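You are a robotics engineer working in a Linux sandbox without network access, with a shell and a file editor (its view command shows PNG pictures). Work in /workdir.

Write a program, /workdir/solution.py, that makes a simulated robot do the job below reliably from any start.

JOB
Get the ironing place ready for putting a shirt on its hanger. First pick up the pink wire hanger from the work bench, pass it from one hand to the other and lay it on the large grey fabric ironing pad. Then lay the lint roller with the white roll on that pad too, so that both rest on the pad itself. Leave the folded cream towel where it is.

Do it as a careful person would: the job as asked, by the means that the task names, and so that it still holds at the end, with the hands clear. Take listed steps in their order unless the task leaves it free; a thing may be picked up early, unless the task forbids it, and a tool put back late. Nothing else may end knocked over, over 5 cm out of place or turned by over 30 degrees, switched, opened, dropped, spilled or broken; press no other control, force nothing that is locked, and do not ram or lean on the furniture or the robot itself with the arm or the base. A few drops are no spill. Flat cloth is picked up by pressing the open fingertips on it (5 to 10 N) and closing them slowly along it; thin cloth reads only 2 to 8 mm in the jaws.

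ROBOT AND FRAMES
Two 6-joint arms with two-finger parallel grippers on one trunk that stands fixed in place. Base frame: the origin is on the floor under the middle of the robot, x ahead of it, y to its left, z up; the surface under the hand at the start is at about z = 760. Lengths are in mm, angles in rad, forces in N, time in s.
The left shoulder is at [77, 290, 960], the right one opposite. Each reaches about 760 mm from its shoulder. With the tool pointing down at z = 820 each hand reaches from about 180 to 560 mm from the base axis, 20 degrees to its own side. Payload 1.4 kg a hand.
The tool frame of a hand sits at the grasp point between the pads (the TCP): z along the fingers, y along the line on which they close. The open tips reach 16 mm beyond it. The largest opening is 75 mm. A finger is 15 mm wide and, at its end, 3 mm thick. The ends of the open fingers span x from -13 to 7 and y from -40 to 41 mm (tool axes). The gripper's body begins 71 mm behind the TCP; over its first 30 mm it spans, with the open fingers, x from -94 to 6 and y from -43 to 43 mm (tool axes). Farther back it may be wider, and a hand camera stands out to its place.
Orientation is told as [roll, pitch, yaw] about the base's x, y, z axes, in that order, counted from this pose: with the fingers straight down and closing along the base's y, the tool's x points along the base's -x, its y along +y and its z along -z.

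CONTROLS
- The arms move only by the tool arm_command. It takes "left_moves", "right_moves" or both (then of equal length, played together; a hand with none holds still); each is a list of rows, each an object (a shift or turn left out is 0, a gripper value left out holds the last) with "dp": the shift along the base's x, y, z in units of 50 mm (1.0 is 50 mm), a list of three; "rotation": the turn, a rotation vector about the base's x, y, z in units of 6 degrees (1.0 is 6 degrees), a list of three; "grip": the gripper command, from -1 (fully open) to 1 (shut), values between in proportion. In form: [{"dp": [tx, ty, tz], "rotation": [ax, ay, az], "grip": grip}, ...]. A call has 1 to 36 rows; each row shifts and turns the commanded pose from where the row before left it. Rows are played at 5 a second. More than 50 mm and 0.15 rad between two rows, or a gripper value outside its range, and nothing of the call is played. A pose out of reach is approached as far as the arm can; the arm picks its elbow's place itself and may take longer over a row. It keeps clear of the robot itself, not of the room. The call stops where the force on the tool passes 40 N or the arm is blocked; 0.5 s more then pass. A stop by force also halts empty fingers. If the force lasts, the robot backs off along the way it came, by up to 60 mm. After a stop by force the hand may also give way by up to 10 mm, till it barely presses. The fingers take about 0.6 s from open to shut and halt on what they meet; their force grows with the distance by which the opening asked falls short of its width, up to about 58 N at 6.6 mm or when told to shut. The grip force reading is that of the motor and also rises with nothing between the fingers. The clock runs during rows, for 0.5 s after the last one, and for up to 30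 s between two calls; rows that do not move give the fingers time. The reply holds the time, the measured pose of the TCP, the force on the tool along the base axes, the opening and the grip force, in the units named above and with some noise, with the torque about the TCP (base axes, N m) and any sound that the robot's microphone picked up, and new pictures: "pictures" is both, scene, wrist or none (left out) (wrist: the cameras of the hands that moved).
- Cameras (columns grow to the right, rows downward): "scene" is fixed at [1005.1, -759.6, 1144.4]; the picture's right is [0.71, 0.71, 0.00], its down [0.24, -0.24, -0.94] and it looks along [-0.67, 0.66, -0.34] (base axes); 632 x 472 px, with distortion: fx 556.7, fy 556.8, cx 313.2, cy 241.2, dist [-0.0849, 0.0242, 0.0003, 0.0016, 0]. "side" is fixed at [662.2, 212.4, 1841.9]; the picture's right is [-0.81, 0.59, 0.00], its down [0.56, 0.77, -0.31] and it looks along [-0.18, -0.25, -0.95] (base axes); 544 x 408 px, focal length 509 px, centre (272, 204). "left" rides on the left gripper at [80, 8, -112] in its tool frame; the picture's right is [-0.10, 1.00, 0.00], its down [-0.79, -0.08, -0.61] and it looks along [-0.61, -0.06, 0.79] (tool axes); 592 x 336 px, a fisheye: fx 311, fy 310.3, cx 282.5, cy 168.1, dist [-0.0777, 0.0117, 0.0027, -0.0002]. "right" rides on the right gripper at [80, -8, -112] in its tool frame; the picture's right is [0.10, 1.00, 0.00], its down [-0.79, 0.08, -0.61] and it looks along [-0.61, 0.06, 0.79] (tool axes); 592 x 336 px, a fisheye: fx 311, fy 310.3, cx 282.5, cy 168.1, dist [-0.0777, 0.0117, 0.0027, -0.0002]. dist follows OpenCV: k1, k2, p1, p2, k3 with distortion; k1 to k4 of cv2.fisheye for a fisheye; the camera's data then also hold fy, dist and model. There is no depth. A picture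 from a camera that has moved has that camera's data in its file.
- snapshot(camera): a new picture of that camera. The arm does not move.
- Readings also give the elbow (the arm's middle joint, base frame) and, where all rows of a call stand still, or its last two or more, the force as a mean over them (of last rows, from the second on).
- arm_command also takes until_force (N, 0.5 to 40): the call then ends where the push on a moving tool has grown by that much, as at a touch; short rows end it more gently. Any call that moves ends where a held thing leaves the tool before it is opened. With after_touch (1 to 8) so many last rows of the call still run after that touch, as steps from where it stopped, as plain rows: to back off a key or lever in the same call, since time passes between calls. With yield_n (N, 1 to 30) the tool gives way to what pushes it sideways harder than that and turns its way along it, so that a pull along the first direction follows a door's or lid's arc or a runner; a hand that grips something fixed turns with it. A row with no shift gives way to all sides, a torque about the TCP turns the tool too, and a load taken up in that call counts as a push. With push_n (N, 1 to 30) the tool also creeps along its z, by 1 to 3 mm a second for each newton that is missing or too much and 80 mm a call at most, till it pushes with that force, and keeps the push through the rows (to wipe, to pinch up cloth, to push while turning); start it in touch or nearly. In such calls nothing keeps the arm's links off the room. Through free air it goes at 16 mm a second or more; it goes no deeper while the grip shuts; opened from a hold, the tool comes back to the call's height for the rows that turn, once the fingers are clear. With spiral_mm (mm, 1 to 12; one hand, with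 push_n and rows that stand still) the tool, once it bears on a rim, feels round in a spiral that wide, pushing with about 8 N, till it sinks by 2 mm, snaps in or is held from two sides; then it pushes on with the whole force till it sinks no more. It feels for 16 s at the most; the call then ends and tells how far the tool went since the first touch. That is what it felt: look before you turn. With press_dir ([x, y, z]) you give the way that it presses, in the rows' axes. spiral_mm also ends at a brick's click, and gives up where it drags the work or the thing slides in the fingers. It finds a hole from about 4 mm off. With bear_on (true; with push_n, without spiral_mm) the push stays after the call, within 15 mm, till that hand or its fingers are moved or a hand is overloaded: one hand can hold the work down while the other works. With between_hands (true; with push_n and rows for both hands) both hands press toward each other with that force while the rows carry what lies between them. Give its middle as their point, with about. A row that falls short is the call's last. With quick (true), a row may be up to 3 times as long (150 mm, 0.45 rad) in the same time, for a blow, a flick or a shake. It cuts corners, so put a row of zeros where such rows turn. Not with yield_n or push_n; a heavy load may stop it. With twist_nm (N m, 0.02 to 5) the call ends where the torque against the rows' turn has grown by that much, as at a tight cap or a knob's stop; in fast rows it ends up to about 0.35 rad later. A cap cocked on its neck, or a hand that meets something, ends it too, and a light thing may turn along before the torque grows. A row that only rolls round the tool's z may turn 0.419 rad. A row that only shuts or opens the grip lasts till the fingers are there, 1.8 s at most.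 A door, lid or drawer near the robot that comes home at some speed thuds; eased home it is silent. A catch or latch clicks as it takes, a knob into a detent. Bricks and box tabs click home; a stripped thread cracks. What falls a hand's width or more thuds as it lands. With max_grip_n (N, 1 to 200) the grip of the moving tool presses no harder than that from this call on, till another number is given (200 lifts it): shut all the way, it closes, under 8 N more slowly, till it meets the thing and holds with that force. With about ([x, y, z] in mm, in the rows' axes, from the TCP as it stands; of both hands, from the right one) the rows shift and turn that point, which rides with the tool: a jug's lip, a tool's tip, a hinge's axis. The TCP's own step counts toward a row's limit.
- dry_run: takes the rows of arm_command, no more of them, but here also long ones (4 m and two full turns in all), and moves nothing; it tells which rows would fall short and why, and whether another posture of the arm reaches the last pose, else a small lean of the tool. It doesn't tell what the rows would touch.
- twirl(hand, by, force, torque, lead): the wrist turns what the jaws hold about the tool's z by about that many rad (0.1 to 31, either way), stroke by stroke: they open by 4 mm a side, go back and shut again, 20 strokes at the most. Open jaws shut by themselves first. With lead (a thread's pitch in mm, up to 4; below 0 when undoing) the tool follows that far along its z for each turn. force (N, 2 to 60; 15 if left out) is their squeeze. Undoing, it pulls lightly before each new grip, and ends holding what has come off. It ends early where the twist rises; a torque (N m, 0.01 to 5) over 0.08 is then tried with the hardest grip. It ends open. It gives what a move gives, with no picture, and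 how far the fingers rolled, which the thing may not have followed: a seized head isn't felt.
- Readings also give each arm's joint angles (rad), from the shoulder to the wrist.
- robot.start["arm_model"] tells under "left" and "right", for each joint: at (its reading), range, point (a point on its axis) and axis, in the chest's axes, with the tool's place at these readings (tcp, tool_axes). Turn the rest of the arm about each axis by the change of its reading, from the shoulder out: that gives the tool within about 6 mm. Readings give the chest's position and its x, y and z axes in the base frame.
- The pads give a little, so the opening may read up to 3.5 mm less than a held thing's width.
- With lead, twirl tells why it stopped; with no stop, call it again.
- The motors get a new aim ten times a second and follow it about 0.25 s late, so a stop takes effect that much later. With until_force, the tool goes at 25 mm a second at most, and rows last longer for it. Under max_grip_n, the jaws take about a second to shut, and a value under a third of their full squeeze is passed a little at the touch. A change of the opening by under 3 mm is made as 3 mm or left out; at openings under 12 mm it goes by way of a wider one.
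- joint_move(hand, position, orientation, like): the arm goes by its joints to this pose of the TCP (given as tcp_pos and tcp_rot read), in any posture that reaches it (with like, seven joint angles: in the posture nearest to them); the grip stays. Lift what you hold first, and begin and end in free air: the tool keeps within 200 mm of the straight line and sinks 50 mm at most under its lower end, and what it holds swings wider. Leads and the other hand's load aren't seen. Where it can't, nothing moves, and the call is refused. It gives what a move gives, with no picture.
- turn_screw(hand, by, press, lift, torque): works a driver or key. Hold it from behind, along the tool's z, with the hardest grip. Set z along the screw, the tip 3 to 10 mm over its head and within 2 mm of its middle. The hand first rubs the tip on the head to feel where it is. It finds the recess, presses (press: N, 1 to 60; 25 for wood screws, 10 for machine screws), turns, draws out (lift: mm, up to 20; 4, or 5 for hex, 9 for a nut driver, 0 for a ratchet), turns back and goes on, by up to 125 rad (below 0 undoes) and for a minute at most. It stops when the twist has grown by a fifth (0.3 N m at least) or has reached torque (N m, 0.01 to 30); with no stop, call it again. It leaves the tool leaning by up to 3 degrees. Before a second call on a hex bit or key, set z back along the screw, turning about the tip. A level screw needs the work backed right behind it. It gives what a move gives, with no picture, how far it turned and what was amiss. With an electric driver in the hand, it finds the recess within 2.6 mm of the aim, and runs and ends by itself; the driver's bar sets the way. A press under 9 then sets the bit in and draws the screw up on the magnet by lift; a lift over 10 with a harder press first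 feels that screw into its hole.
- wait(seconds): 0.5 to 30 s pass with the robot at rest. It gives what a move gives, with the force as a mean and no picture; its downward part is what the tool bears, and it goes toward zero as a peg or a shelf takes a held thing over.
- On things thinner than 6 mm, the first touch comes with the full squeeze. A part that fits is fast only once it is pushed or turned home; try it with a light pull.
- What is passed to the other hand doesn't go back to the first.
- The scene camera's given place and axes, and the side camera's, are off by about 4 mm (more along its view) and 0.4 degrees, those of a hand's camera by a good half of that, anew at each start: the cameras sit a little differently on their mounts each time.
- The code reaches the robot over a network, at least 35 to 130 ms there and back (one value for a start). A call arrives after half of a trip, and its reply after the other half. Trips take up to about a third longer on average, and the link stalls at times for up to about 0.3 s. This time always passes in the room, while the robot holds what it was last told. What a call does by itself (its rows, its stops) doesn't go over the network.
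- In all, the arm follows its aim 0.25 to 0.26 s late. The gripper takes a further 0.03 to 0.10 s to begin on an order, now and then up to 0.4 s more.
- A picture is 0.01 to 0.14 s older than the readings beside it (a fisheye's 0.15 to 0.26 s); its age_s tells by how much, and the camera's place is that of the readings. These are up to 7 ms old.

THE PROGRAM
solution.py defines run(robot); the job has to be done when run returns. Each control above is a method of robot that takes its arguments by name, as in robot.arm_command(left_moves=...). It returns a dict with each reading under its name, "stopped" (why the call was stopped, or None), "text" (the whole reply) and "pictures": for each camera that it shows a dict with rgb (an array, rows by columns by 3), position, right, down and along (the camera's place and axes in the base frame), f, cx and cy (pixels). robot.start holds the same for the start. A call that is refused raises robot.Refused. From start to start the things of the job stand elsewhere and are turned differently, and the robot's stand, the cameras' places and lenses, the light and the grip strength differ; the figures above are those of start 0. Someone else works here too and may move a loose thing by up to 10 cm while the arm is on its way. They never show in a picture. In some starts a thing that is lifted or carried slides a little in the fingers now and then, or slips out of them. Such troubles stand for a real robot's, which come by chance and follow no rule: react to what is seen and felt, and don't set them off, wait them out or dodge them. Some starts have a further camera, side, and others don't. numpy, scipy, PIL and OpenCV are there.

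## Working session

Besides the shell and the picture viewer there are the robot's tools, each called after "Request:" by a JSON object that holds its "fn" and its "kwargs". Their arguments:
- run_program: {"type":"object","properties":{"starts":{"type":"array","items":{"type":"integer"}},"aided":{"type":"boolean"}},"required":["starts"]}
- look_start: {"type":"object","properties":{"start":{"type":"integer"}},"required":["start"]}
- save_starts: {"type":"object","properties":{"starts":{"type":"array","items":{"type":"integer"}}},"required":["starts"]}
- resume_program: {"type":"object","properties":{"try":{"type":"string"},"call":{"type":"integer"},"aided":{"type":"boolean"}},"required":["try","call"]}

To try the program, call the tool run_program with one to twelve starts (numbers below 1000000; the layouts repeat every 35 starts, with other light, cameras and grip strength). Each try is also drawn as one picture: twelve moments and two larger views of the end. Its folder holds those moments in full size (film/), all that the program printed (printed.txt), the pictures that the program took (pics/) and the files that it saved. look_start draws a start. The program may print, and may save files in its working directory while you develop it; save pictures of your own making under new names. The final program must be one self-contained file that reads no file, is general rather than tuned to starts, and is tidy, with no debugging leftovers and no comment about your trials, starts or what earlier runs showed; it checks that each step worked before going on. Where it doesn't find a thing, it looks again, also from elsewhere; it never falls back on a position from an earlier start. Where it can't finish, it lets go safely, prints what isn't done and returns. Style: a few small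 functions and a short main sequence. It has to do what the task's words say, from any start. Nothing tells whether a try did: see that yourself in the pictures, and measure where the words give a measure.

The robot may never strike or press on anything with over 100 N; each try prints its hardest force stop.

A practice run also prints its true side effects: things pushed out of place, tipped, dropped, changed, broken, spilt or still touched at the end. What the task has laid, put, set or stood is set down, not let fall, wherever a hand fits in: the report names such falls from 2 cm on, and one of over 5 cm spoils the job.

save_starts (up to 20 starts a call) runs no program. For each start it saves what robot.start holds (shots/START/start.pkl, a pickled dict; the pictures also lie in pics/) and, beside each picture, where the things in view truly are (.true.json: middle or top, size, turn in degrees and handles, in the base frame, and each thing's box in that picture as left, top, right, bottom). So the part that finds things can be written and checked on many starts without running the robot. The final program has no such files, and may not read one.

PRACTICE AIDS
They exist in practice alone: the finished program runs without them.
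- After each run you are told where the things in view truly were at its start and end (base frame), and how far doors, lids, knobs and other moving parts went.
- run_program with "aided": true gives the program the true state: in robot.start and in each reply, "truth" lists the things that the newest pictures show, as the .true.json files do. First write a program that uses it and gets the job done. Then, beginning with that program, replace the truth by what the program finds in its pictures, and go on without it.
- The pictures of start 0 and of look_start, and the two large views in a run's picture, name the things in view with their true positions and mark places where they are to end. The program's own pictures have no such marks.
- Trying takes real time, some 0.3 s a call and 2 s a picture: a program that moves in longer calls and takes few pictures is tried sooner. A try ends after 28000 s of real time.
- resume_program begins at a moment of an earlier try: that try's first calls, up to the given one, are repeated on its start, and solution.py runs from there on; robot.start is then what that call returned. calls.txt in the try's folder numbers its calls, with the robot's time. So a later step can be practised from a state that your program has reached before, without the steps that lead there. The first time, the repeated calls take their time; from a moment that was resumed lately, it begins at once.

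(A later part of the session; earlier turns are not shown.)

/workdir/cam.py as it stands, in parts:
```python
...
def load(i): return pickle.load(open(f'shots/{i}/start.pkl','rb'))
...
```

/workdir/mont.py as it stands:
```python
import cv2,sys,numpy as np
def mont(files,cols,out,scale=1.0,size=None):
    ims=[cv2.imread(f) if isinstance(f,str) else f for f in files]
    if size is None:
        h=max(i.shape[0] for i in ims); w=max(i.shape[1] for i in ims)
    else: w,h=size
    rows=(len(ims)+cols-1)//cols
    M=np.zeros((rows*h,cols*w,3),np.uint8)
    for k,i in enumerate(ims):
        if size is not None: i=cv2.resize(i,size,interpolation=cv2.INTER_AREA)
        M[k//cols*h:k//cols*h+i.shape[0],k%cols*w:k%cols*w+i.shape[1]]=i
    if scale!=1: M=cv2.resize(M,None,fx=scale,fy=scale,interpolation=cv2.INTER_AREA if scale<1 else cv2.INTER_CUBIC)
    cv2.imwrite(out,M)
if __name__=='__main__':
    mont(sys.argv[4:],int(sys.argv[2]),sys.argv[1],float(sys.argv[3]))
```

View /workdir/v/a.png

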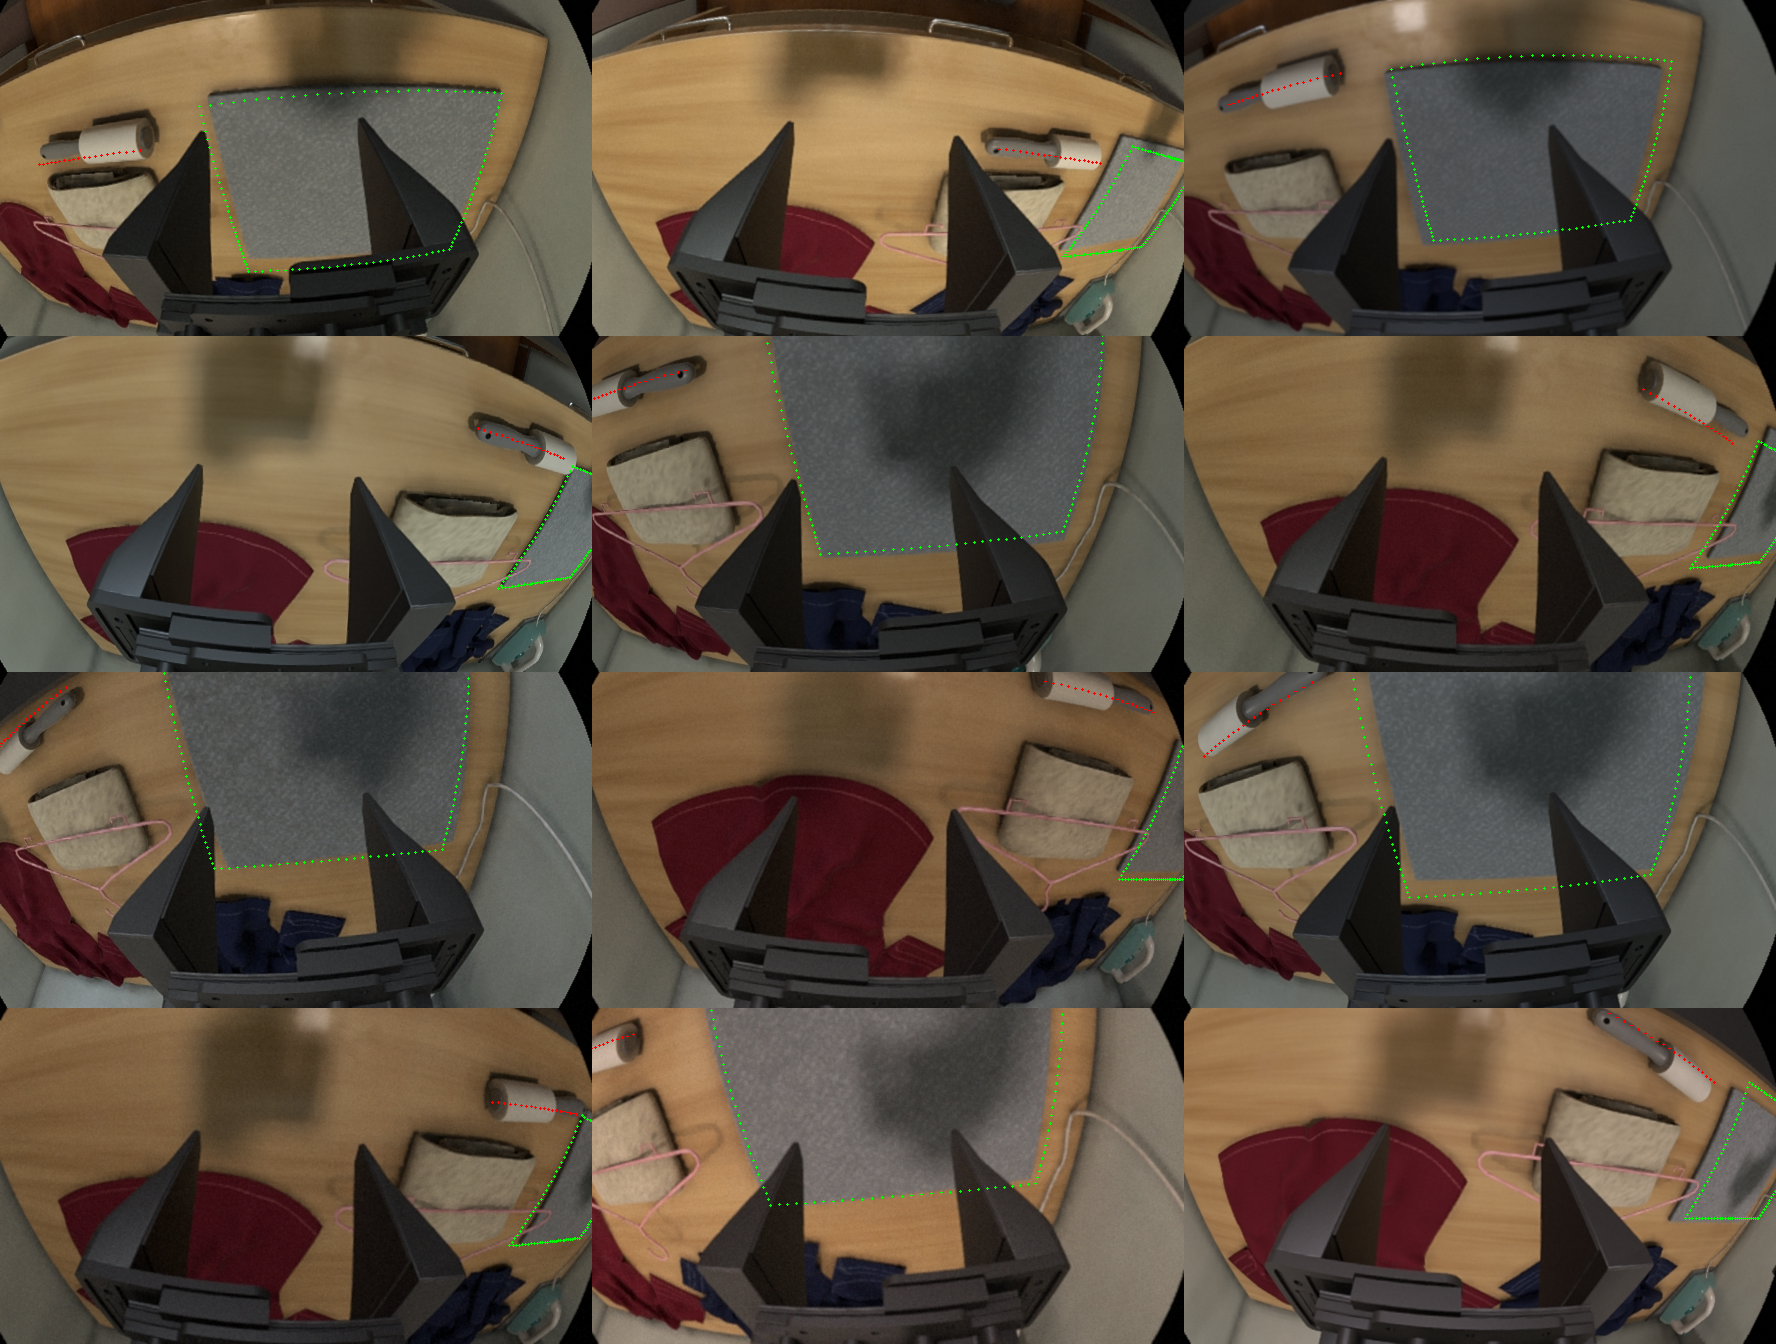

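```bash
cd /workdir; cat > solution.py <<'E'
import numpy as np, pickle
from scipy.spatial.transform import Rotation as Ro
DOWN=np.diag([-1.,1,-1])
np.set_printoptions(precision=1,suppress=True)
def rot(ax,deg): return Ro.from_euler(ax,deg,degrees=True).as_matrix()
class B:
    def __init__(s,robot): s.r=robot; s.st=robot.start; s.log=[('start',robot.start)]
    def pose(s,h): return np.array(s.st[h+'_tcp_pos']),Ro.from_euler('xyz',s.st[h+'_tcp_rot']).as_matrix()@DOWN
    def cmd(s,tag,**k):
        s.st=s.r.arm_command(**k); s.log.append((tag,s.st))
        print(tag,s.st['t'],s.st['stopped'],*[(h[0],s.st[h+'_tcp_pos'],np.degrees(s.st[h+'_tcp_rot']),s.st[h+'_ft_force'],s.st[h+'_width'],s.st[h+'_finger_force']) for h in ('left','right') if h+'_moves' in k])
    def move(s,tag,h,p,R,grip=None,step=25,**k):
        P,Q=s.pose(h); d=np.array(p)-P; w=Ro.from_matrix(R@Q.T).as_rotvec()
        n=int(min(34,max(2,np.ceil(np.linalg.norm(d)/step),np.ceil(np.linalg.norm(w)/0.11))))
        row={'dp':list(d/n/50),'rotation':list(np.degrees(w)/n/6)}
        if grip is not None: row['grip']=grip
        print('  want',np.array(p),np.degrees(Ro.from_matrix(R@DOWN).as_euler('xyz')))
        s.cmd(tag,**{h+'_moves':[row]*n+[{}]*2},**k)
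    def grip(s,tag,h,g,**k): s.cmd(tag,**{h+'_moves':[{'grip':g}]*4},**k)
    def look(s,tag,cams=('scene','side','left','right')):
        for c in cams:
            if c in s.r.start['pictures']: s.log.append((tag+'_'+c,s.r.snapshot(camera=c)))
def run(robot):
    b=B(robot)
    T={t['name']:t for t in robot.start['truth']}
    hc=np.array(T['wire hanger']['centre']); pad=np.array(T['ironing pad']['centre'])
    bar=hc+[-91,0,0]
    try:
        R=rot('y',-8)@rot('x',15)@rot('z',90)@DOWN
        g=bar+[0,-155,0]
        b.move('hover','right',g-R[:,2]*100,R,grip=-0.1)
        b.cmd('zero',right_moves=[{}]*2); b.cmd('zero',right_moves=[{}]*2)
        b.move('hover2','right',g-R[:,2]*100,R); b.look('hover')
        b.move('near','right',g-R[:,2]*40,R); b.look('near',('right',))
        b.move('at','right',g,R); b.look('at',('right','scene'))
        b.grip('shut','right',1)
        b.move('lift','right',g+[0,0,70],R); b.look('lift')
        g=np.array([380,-110,890]); 
        b.move('mid','right',g,R); b.look('mid')
        b.st=robot.wait(seconds=10); b.look('wait',('right','scene'))
        L=rot('x',-15)@rot('z',-90)@DOWN
        gl=b.pose('right')[0]+[0,185,0]
        b.move('lhover','left',gl-L[:,2]*90,L,grip=-0.6); b.look('lhover')
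        b.move('lnear','left',gl-L[:,2]*40,L); b.look('lnear',('left',))
        b.move('lat','left',gl-L[:,2]*0,L); b.look('lat')
        b.grip('lshut','left',1); b.look('lshut',('left','scene'))
        b.grip('ropen','right',0)
        b.move('rback','right',g-R[:,2]*70,R); b.look('rback')
        b.move('raway','right',[280,-400,980],DOWN)
        L=rot('z',30)@L
        gl=pad+[-31-15,26,60]
        b.move('over','left',gl,L); b.look('over')
        b.move('down','left',gl-[0,0,45],L,step=10,until_force=6); b.look('down',('left','scene'))
        b.grip('lopen','left',0)
        b.move('up','left',gl+[0,0,80],L); b.look('up')
    finally:
        pickle.dump(b.log,open('log.pkl','wb'))
E
```

```text
(no output)
```

Request:
{"fn": "run_program", "kwargs": {"starts": [1], "aided": true}}

```text
start 1: the program ran to its end; ended at 56 s after 63 calls; force stops 0; side effects: none; picture: runs/003_start1/film.png
truly, at the start (base frame, mm): wire hanger middle [584.0, -150.0, 818.0], turned 90.0 degrees; ironing pad middle [470.0, 280.0, 767.0], turned 90.0 degrees; lint roller middle [299.0, -80.0, 786.0], turned 90.0 degrees; folded hand towel middle [495.0, -141.0, 787.0], turned 90.0 degrees; left bench drawer middle [412.0, 233.0, 632.0], slid to 0.0 (shut 0.0, open 330.0); middle bench drawer middle [413.0, -220.0, 632.0], slid to 0.0 (shut 0.0, open 330.0); bench light switch rocker middle [280.0, 545.0, 1243.0], turned to 7.0 degrees (shut -7.0, open 7.0); right bench drawer middle [413.0, -673.0, 632.0], slid to 0.0 (shut 0.0, open 330.0)
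truly, at the end (base frame, mm): wire hanger middle [525.0, 323.0, 776.0], turned 122.0 degrees; ironing pad middle [470.0, 280.0, 767.0], turned 90.0 degrees; lint roller middle [299.0, -80.0, 786.0], turned 90.0 degrees; iron cord middle [587.0, 521.0, 916.0]; left bench drawer middle [412.0, 233.0, 632.0], slid to 0.0 (shut 0.0, open 330.0); folded hand towel middle [495.0, -141.0, 787.0], turned 90.0 degrees; middle bench drawer middle [413.0, -220.0, 632.0], slid to 0.0 (shut 0.0, open 330.0); bench light switch rocker middle [280.0, 545.0, 1243.0], turned to 7.0 degrees (shut -7.0, open 7.0)
truly, parts that move: left bench drawer slides from 0 (shut) to 330 (open) mm: 0 at the start, 0 to 0 on the way, 0 at the end; middle bench drawer slides from 0 (shut) to 330 (open) mm: 0 at the start, 0 to 0 on the way, 0 at the end; bench light switch rocker turns from -7 (shut) to 7 (open) degrees: 7 at the start, 7 to 7 on the way, 7 at the end; right bench drawer slides from 0 (shut) to 330 (open) mm: 0 at the start, 0 to 0 on the way, 0 at the end
.0, 0.2)
  want [ 479.6 -330.9  913.7] [ -8.3 -14.9  92.1]
hover2 7.3 None ('r', [480.1, -331.2, 913.9], array([ -8.2, -14.7,  92.2]), [-5.0, 0.5, -1.3], 41.0, 0.0)
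  want [ 487.6 -315.4  856.3] [ -8.3 -14.9  92.1]
near 9.3 None ('r', [491.0, -315.0, 861.0], array([ -8.9, -14.9,  92.9]), [-0.5, -0.9, 1.5], 41.0, 0.1)
  want [ 493. -305.  818.] [ -8.3 -14.9  92.1]
at 10.8 None ('r', [492.5, -303.5, 818.2], array([ -8.6, -15. ,  92.2]), [0.3, -0.7, 2.6], 41.0, 0.0)
shut 12.7 None ('r', [490.9, -303.6, 815.9], array([ -8., -15.,  92.]), [-2.9, 0.3, -0.9], 3.5, 58.2)
  want [ 493. -305.  888.] [ -8.3 -14.9  92.1]
lift 14.3 None ('r', [489.5, -305.2, 874.9], array([ -6.7, -14.8,  91.5]), [0.1, 0.3, -1.4], 3.5, 58.6)
  want [ 380 -110  890] [ -8.3 -14.9  92.1]
mid 17.5 None ('r', [379.2, -109.6, 895.3], array([ -8.4, -14.4,  92.8]), [3.2, 2.1, -0.2], 3.5, 58.0)
  want [379.   98.6 982.3] [ -0. -15. -90.]
lhover 32.6 None ('l', [379.6, 101.7, 982.3], array([  0.3, -14.8, -89.6]), [-3.6, 1.8, -2.2], 60.0, 0.0)
  want [379.   85.7 934. ] [ -0. -15. -90.]
lnear 34.6 None ('l', [380.7, 83.3, 938.6], array([  0.3, -15.5, -90.5]), [0.8, 0.5, 0.8], 60.0, 0.1)
  want [379.   75.3 895.4] [ -0. -15. -90.]
lat 36.0 None ('l', [378.3, 74.5, 896.5], array([  0. , -15.4, -90.4]), [0.6, 0.0, 1.2], 60.0, 0.0)
lshut 38.2 None ('l', [376.8, 74.3, 894.3], array([ -0.2, -15.1, -90.6]), [0.8, 0.1, 0.9], 3.2, 57.7)
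ropen 40.0 None ('r', [379.4, -110.1, 895.7], array([ -8.6, -14.2,  93. ]), [1.3, 0.3, -1.5], 37.5, 0.1)
  want [ 370.6 -128.1  957. ] [ -8.3 -14.9  92.1]
rback 41.5 None ('r', [370.8, -127.6, 953.2], array([ -8.5, -14.8,  91.4]), [-1.2, 0.5, -2.0], 37.5, 0.1)
  want [ 280 -400  980] [0. 0. 0.]
raway 45.9 None ('r', [281.7, -397.0, 986.3], array([-0.4, -0.9,  0.8]), [-3.3, 2.7, -1.5], 37.5, 0.1)
  want [424. 306. 827.] [ -0. -15. -60.]
over 48.9 None ('l', [421.0, 307.8, 824.6], array([ -0.4, -14.2, -59.6]), [-3.5, -0.4, 0.8], 3.2, 58.3)
  want [424. 306. 782.] [ -0. -15. -60.]
down 51.8 stopped in row 7 (left hand): the force on the tool changed by as much as was asked; the commanded pose now lies on the row's line, as far along as the tool got ('l', [430.2, 305.6, 791.8], array([  0.6, -15.1, -60.1]), [1.4, 0.8, 0.4], 3.2, 57.3)
lopen 53.6 None ('l', [425.0, 303.6, 792.2], array([ -0.8, -15.1, -59.6]), [1.0, -0.9, 2.1], 37.2, 0.1)
  want [424. 306. 907.] [ -0. -15. -60.]
up 55.6 None ('l', [427.0, 305.7, 899.2], array([  0.6, -15. , -60.3]), [1.2, -1.1, -1.9], 37.2, 0.0)
```

View /workdir/runs/003_start1/film.png

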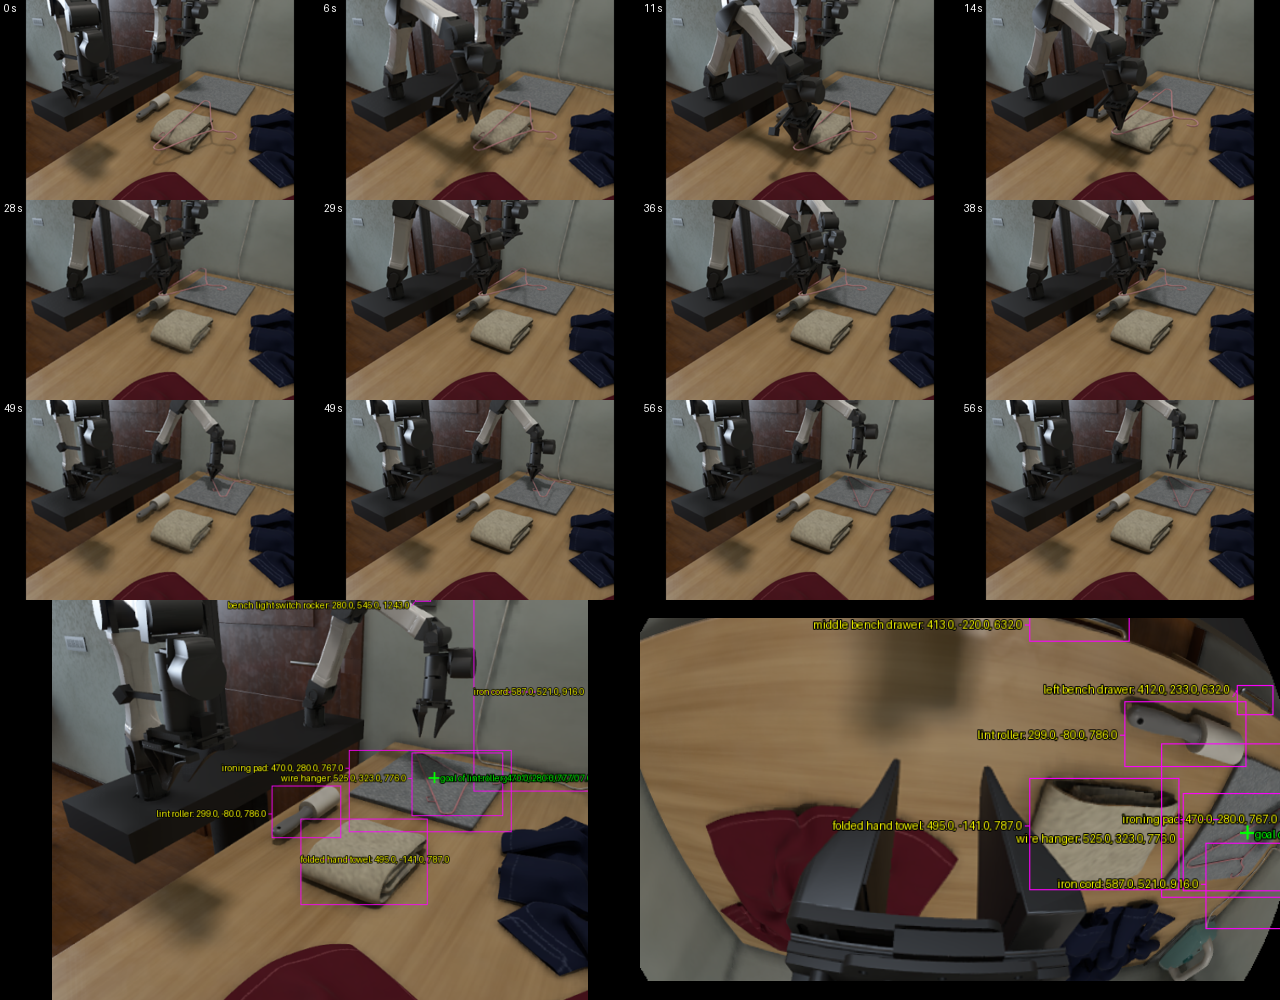

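```bash
cd /workdir; ls runs runs/003_start1 runs/003_start1/film; ls runs/003_start1/pics | grep png | tr '\n' ' '; head -12 runs/003_start1/printed.txt; head -5 runs/003_start1/calls.txt; python3 -c "
import pickle
L=pickle.load(open('runs/003_start1/log.pkl','rb'))
print(L[1][1]['text']); print(L[5][0],L[5][1].keys()); print(L[5][1]['text'])
from mont import mont
ims=[]
import cv2
for t,s in L:
    for c,p in s.get('pictures',{}).items():
        if t in ('hover_right','near_right','at_right','lift_right','wait_right','lhover_left','lnear_left','lat_left','rback_left','over_left','down_left','up_left'):
            im=p['rgb'][:,:,::-1].copy(); cv2.putText(im,t,(5,15),0,0.6,(0,255,0),2); ims.append(im)
mont(ims,3,'v/a.png')
"
```

```text
runs:
003_start1

runs/003_start1:
calls.txt
film
film.png
log.pkl
pics
printed.txt
solution.py

runs/003_start1/film:
00_0s.png
01_6s.png
02_11s.png
03_14s.png
04_28s.png
05_29s.png
06_36s.png
07_38s.png
08_49s.png
09_49s.png
10_56s.png
11_56s.png
000_left.png 000_right.png 000_scene.png 000_side.png 006_scene.png 007_side.png 008_left.png 009_right.png 011_right.png 013_right.png 014_scene.png 017_scene.png 018_side.png 019_left.png 020_right.png 022_scene.png 023_side.png 024_left.png 025_right.png 028_right.png 029_scene.png 031_scene.png 032_side.png 033_left.png 034_right.png 036_left.png 038_scene.png 039_side.png 040_left.png 041_right.png 043_left.png 044_scene.png 047_scene.png 048_side.png 049_left.png 050_right.png 054_scene.png 055_side.png 056_left.png 057_right.png 059_left.png 060_scene.png 063_scene.png 064_side.png 065_left.png 066_right.png   want [ 479.6 -330.9  913.7] [ -8.3 -14.9  92.1]
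hover 4.0 None ('r', [478.3, -333.4, 914.5], array([ -8.3, -14.7,  91.6]), [-5.0, 0.3, -0.4], 41.0, 0.1)
zero 5.0 None ('r', [478.4, -333.4, 914.5], array([ -8.4, -14.7,  91.6]), [-4.2, 1.5, -0.8], 41.0, 0.1)
zero 6.0 None ('r', [478.4, -333.4, 914.6], array([ -8.4, -14.7,  91.6]), [-4.1, 0.2, -0.9], 41.0, 0.2)
  want [ 479.6 -330.9  913.7] [ -8.3 -14.9  92.1]
hover2 7.3 None ('r', [480.1, -331.2, 913.9], array([ -8.2, -14.7,  92.2]), [-5.0, 0.5, -1.3], 41.0, 0.0)
  want [ 487.6 -315.4  856.3] [ -8.3 -14.9  92.1]
near 9.3 None ('r', [491.0, -315.0, 861.0], array([ -8.9, -14.9,  92.9]), [-0.5, -0.9, 1.5], 41.0, 0.1)
  want [ 493. -305.  818.] [ -8.3 -14.9  92.1]
at 10.8 None ('r', [492.5, -303.5, 818.2], array([ -8.6, -15. ,  92.2]), [0.3, -0.7, 2.6], 41.0, 0.0)
shut 12.7 None ('r', [490.9, -303.6, 815.9], array([ -8., -15.,  92.]), [-2.9, 0.3, -0.9], 3.5, 58.2)
  want [ 493. -305.  888.] [ -8.3 -14.9  92.1]
1 4.0 s arm_command
2 5.0 s arm_command
3 6.0 s arm_command
4 7.3 s arm_command
5 7.4 s snapshot
t: 4.0
left_tcp_pos: [278.4, 185.9, 1014.7]
left_tcp_rot: [0.004, -0.003, 0.0]
left_ft_force: [0.0, -0.5, 0.5]
left_mean force: [-0.15, -0.09, 0.3]
left_torque: [0.01, -0.03, 0.02]
left_width: 75.0
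left_finger_force: 0.0
left_joint angles: [0.414, 0.058, 0.0, 1.627, 1.454, 1.576, 0.414]
left_elbow: [92.0, 286.1, 1223.9]
right_tcp_pos: [478.3, -333.4, 914.5]
right_tcp_rot: [-0.145, -0.257, 1.599]
right_ft_force: [-5.0, 0.3, -0.4]
right_mean force: [-5.46, 0.85, -1.52]
right_torque: [-0.04, 0.04, -0.05]
right_width: 41.0
right_finger_force: 0.1
right_joint angles: [-0.084, 0.461, 0.0, 1.503, 1.058, 1.302, -1.648]
right_elbow: [197.1, -312.0, 1196.1]
right joints allow a turn about the tool's z of: [3.84, -0.349]
chest position: [-0.1, 0.1, 959.9]
chest axes: [[1.0, 0.0, 0.0], [0.0, 1.0, 0.0], [0.0, 0.0, 1.0]]
hover_scene dict_keys(['stopped', 'text', 'taken', 'truth', 'pictures'])
taken
```

View /workdir/v/a.png

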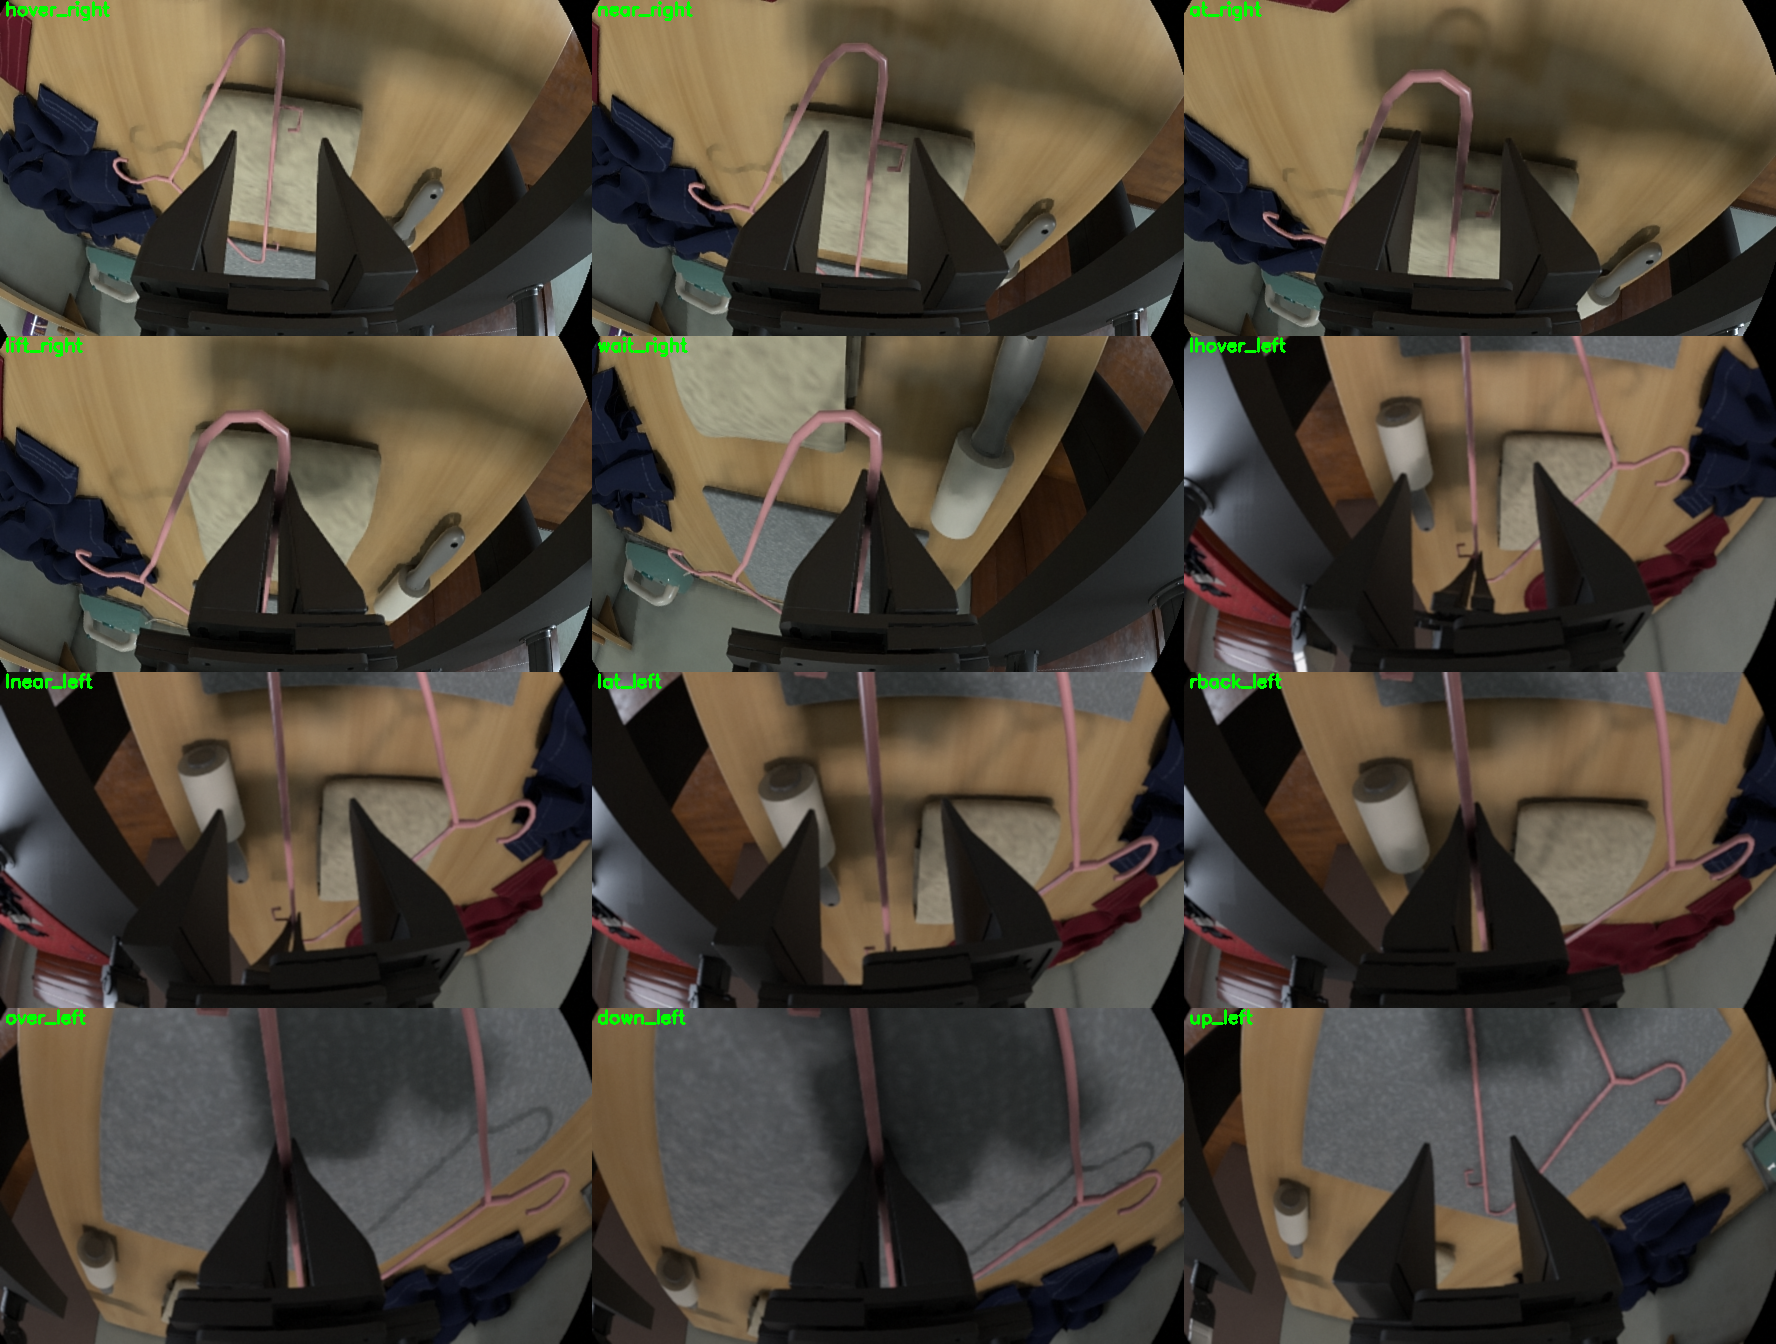

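```bash
cd /workdir; python3 - <<'E'
s=open('solution.py').read()
i=s.index('def run(robot)')
s=s[:i]+'''
def tr(b,name):
    for t,st in b.log[::-1]:
        for x in st.get('truth',[]) or []:
            if x['name']==name: return x
def show(b,tag):
    print('   TRUTH',tag,[(n,tr(b,n)['centre'],tr(b,n)['yaw'],tr(b,n)['tilt']) for n in ('wire hanger','lint roller','ironing pad')])
def run(robot):
    b=B(robot)
    hc=np.array(tr(b,'wire hanger')['centre']); pad=np.array(tr(b,'ironing pad')['centre'])
    bar=hc+[-91,0,0]
    try:
        R=rot('y',-8)@rot('x',15)@rot('z',90)@DOWN
        g=bar+[0,-155,0]
        b.move('hover','right',g-R[:,2]*100,R,grip=-0.1); b.look('hover',('right',)); show(b,'hover')
        b.move('near','right',g-R[:,2]*40,R); b.look('near',('right',)); show(b,'near')
        b.move('at','right',g,R); b.look('at',('right',)); show(b,'at')
        b.grip('shut','right',1)
        b.move('lift','right',g+[0,0,70],R); b.look('lift',('right','scene')); show(b,'lift')
        g=np.array([380,-130,890]); 
        b.move('mid','right',g,R); b.look('mid'); show(b,'mid')
        L=rot('x',-15)@rot('z',-90)@DOWN
        gl=b.pose('right')[0]+[0,185,0]
        b.move('lhover','left',gl-L[:,2]*90,L,grip=-0.6); b.look('lhover',('left',))
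        b.move('lnear','left',gl-L[:,2]*40,L); b.look('lnear',('left',))
        b.move('lat','left',gl-L[:,2]*0,L); b.look('lat',('left',)); show(b,'lat')
        b.grip('lshut','left',1)
        b.grip('ropen','right',0)
        b.move('rback','right',g-R[:,2]*70,R); b.look('rback',('left','right')); show(b,'rback')
        b.move('raway','right',[200,-520,980],DOWN)
        L=rot('z',30)@L
        gl=pad+[-31-15,26,60]
        b.move('over','left',gl,L); b.look('over',('left','scene')); show(b,'over')
        b.move('down','left',gl-[0,0,45],L,step=10,until_force=6)
        b.grip('lopen','left',0)
        b.move('up','left',gl+[0,0,120],L); b.look('up',('left','scene','side')); show(b,'up')
        r=tr(b,'lint roller'); c=np.array(r['centre']); a=np.array(r['handles'][0])-c; a[2]=0; a/=np.linalg.norm(a)
        g=c+30*a
        yaw=np.degrees(np.arctan2(-abs(a[1]),-a[0]*np.sign(a[1])))
        lean=max(10,(np.hypot(g[0]-60,g[1]-300)-450)/4.5)
        L=rot('z',yaw)@rot('y',-lean)@DOWN
        b.move('rhover','left',g-L[:,2]*110,L,grip=-0.5); b.look('rhover',('left',)); show(b,'rhover')
        b.move('rnear','left',g-L[:,2]*50,L); b.look('rnear',('left',)); show(b,'rnear')
        b.move('rat','left',g+[0,0,2],L); b.look('rat',('left',)); show(b,'rat')
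        b.grip('rshut','left',1)
        b.move('rlift','left',g+[0,0,90],L); b.look('rlift',('left','scene')); show(b,'rlift')
        L=rot('z',-60)@rot('y',-lean)@DOWN
        a2=np.array([0.5,-0.866,0])*(-np.sign(a[1]))
        mid=pad+[-31,0,0]+48*np.array([-0.866,-0.5,0])+20*np.array([0.5,-0.866,0])
        g=mid+88*a2; g[2]=800
        b.move('rover','left',g+[0,0,70],L); b.look('rover',('left','scene')); show(b,'rover')
        b.move('rlow','left',g+[0,0,20],L); b.look('rlow',('left',)); show(b,'rlow')
        b.move('rdown','left',g-[0,0,8],L,step=10,until_force=5); b.look('rdown',('left',)); show(b,'rdown')
        b.grip('ropen','left',-0.3)
        b.move('rup','left',g-L[:,2]*110,L); b.look('rup',('left','scene')); show(b,'rup')
        b.st=robot.wait(seconds=5); b.look('end',('side',)); show(b,'end')
    finally:
        pickle.dump(b.log,open('log.pkl','wb'))
'''
open('solution.py','w').write(s)
E
```

```text
(no output)
```

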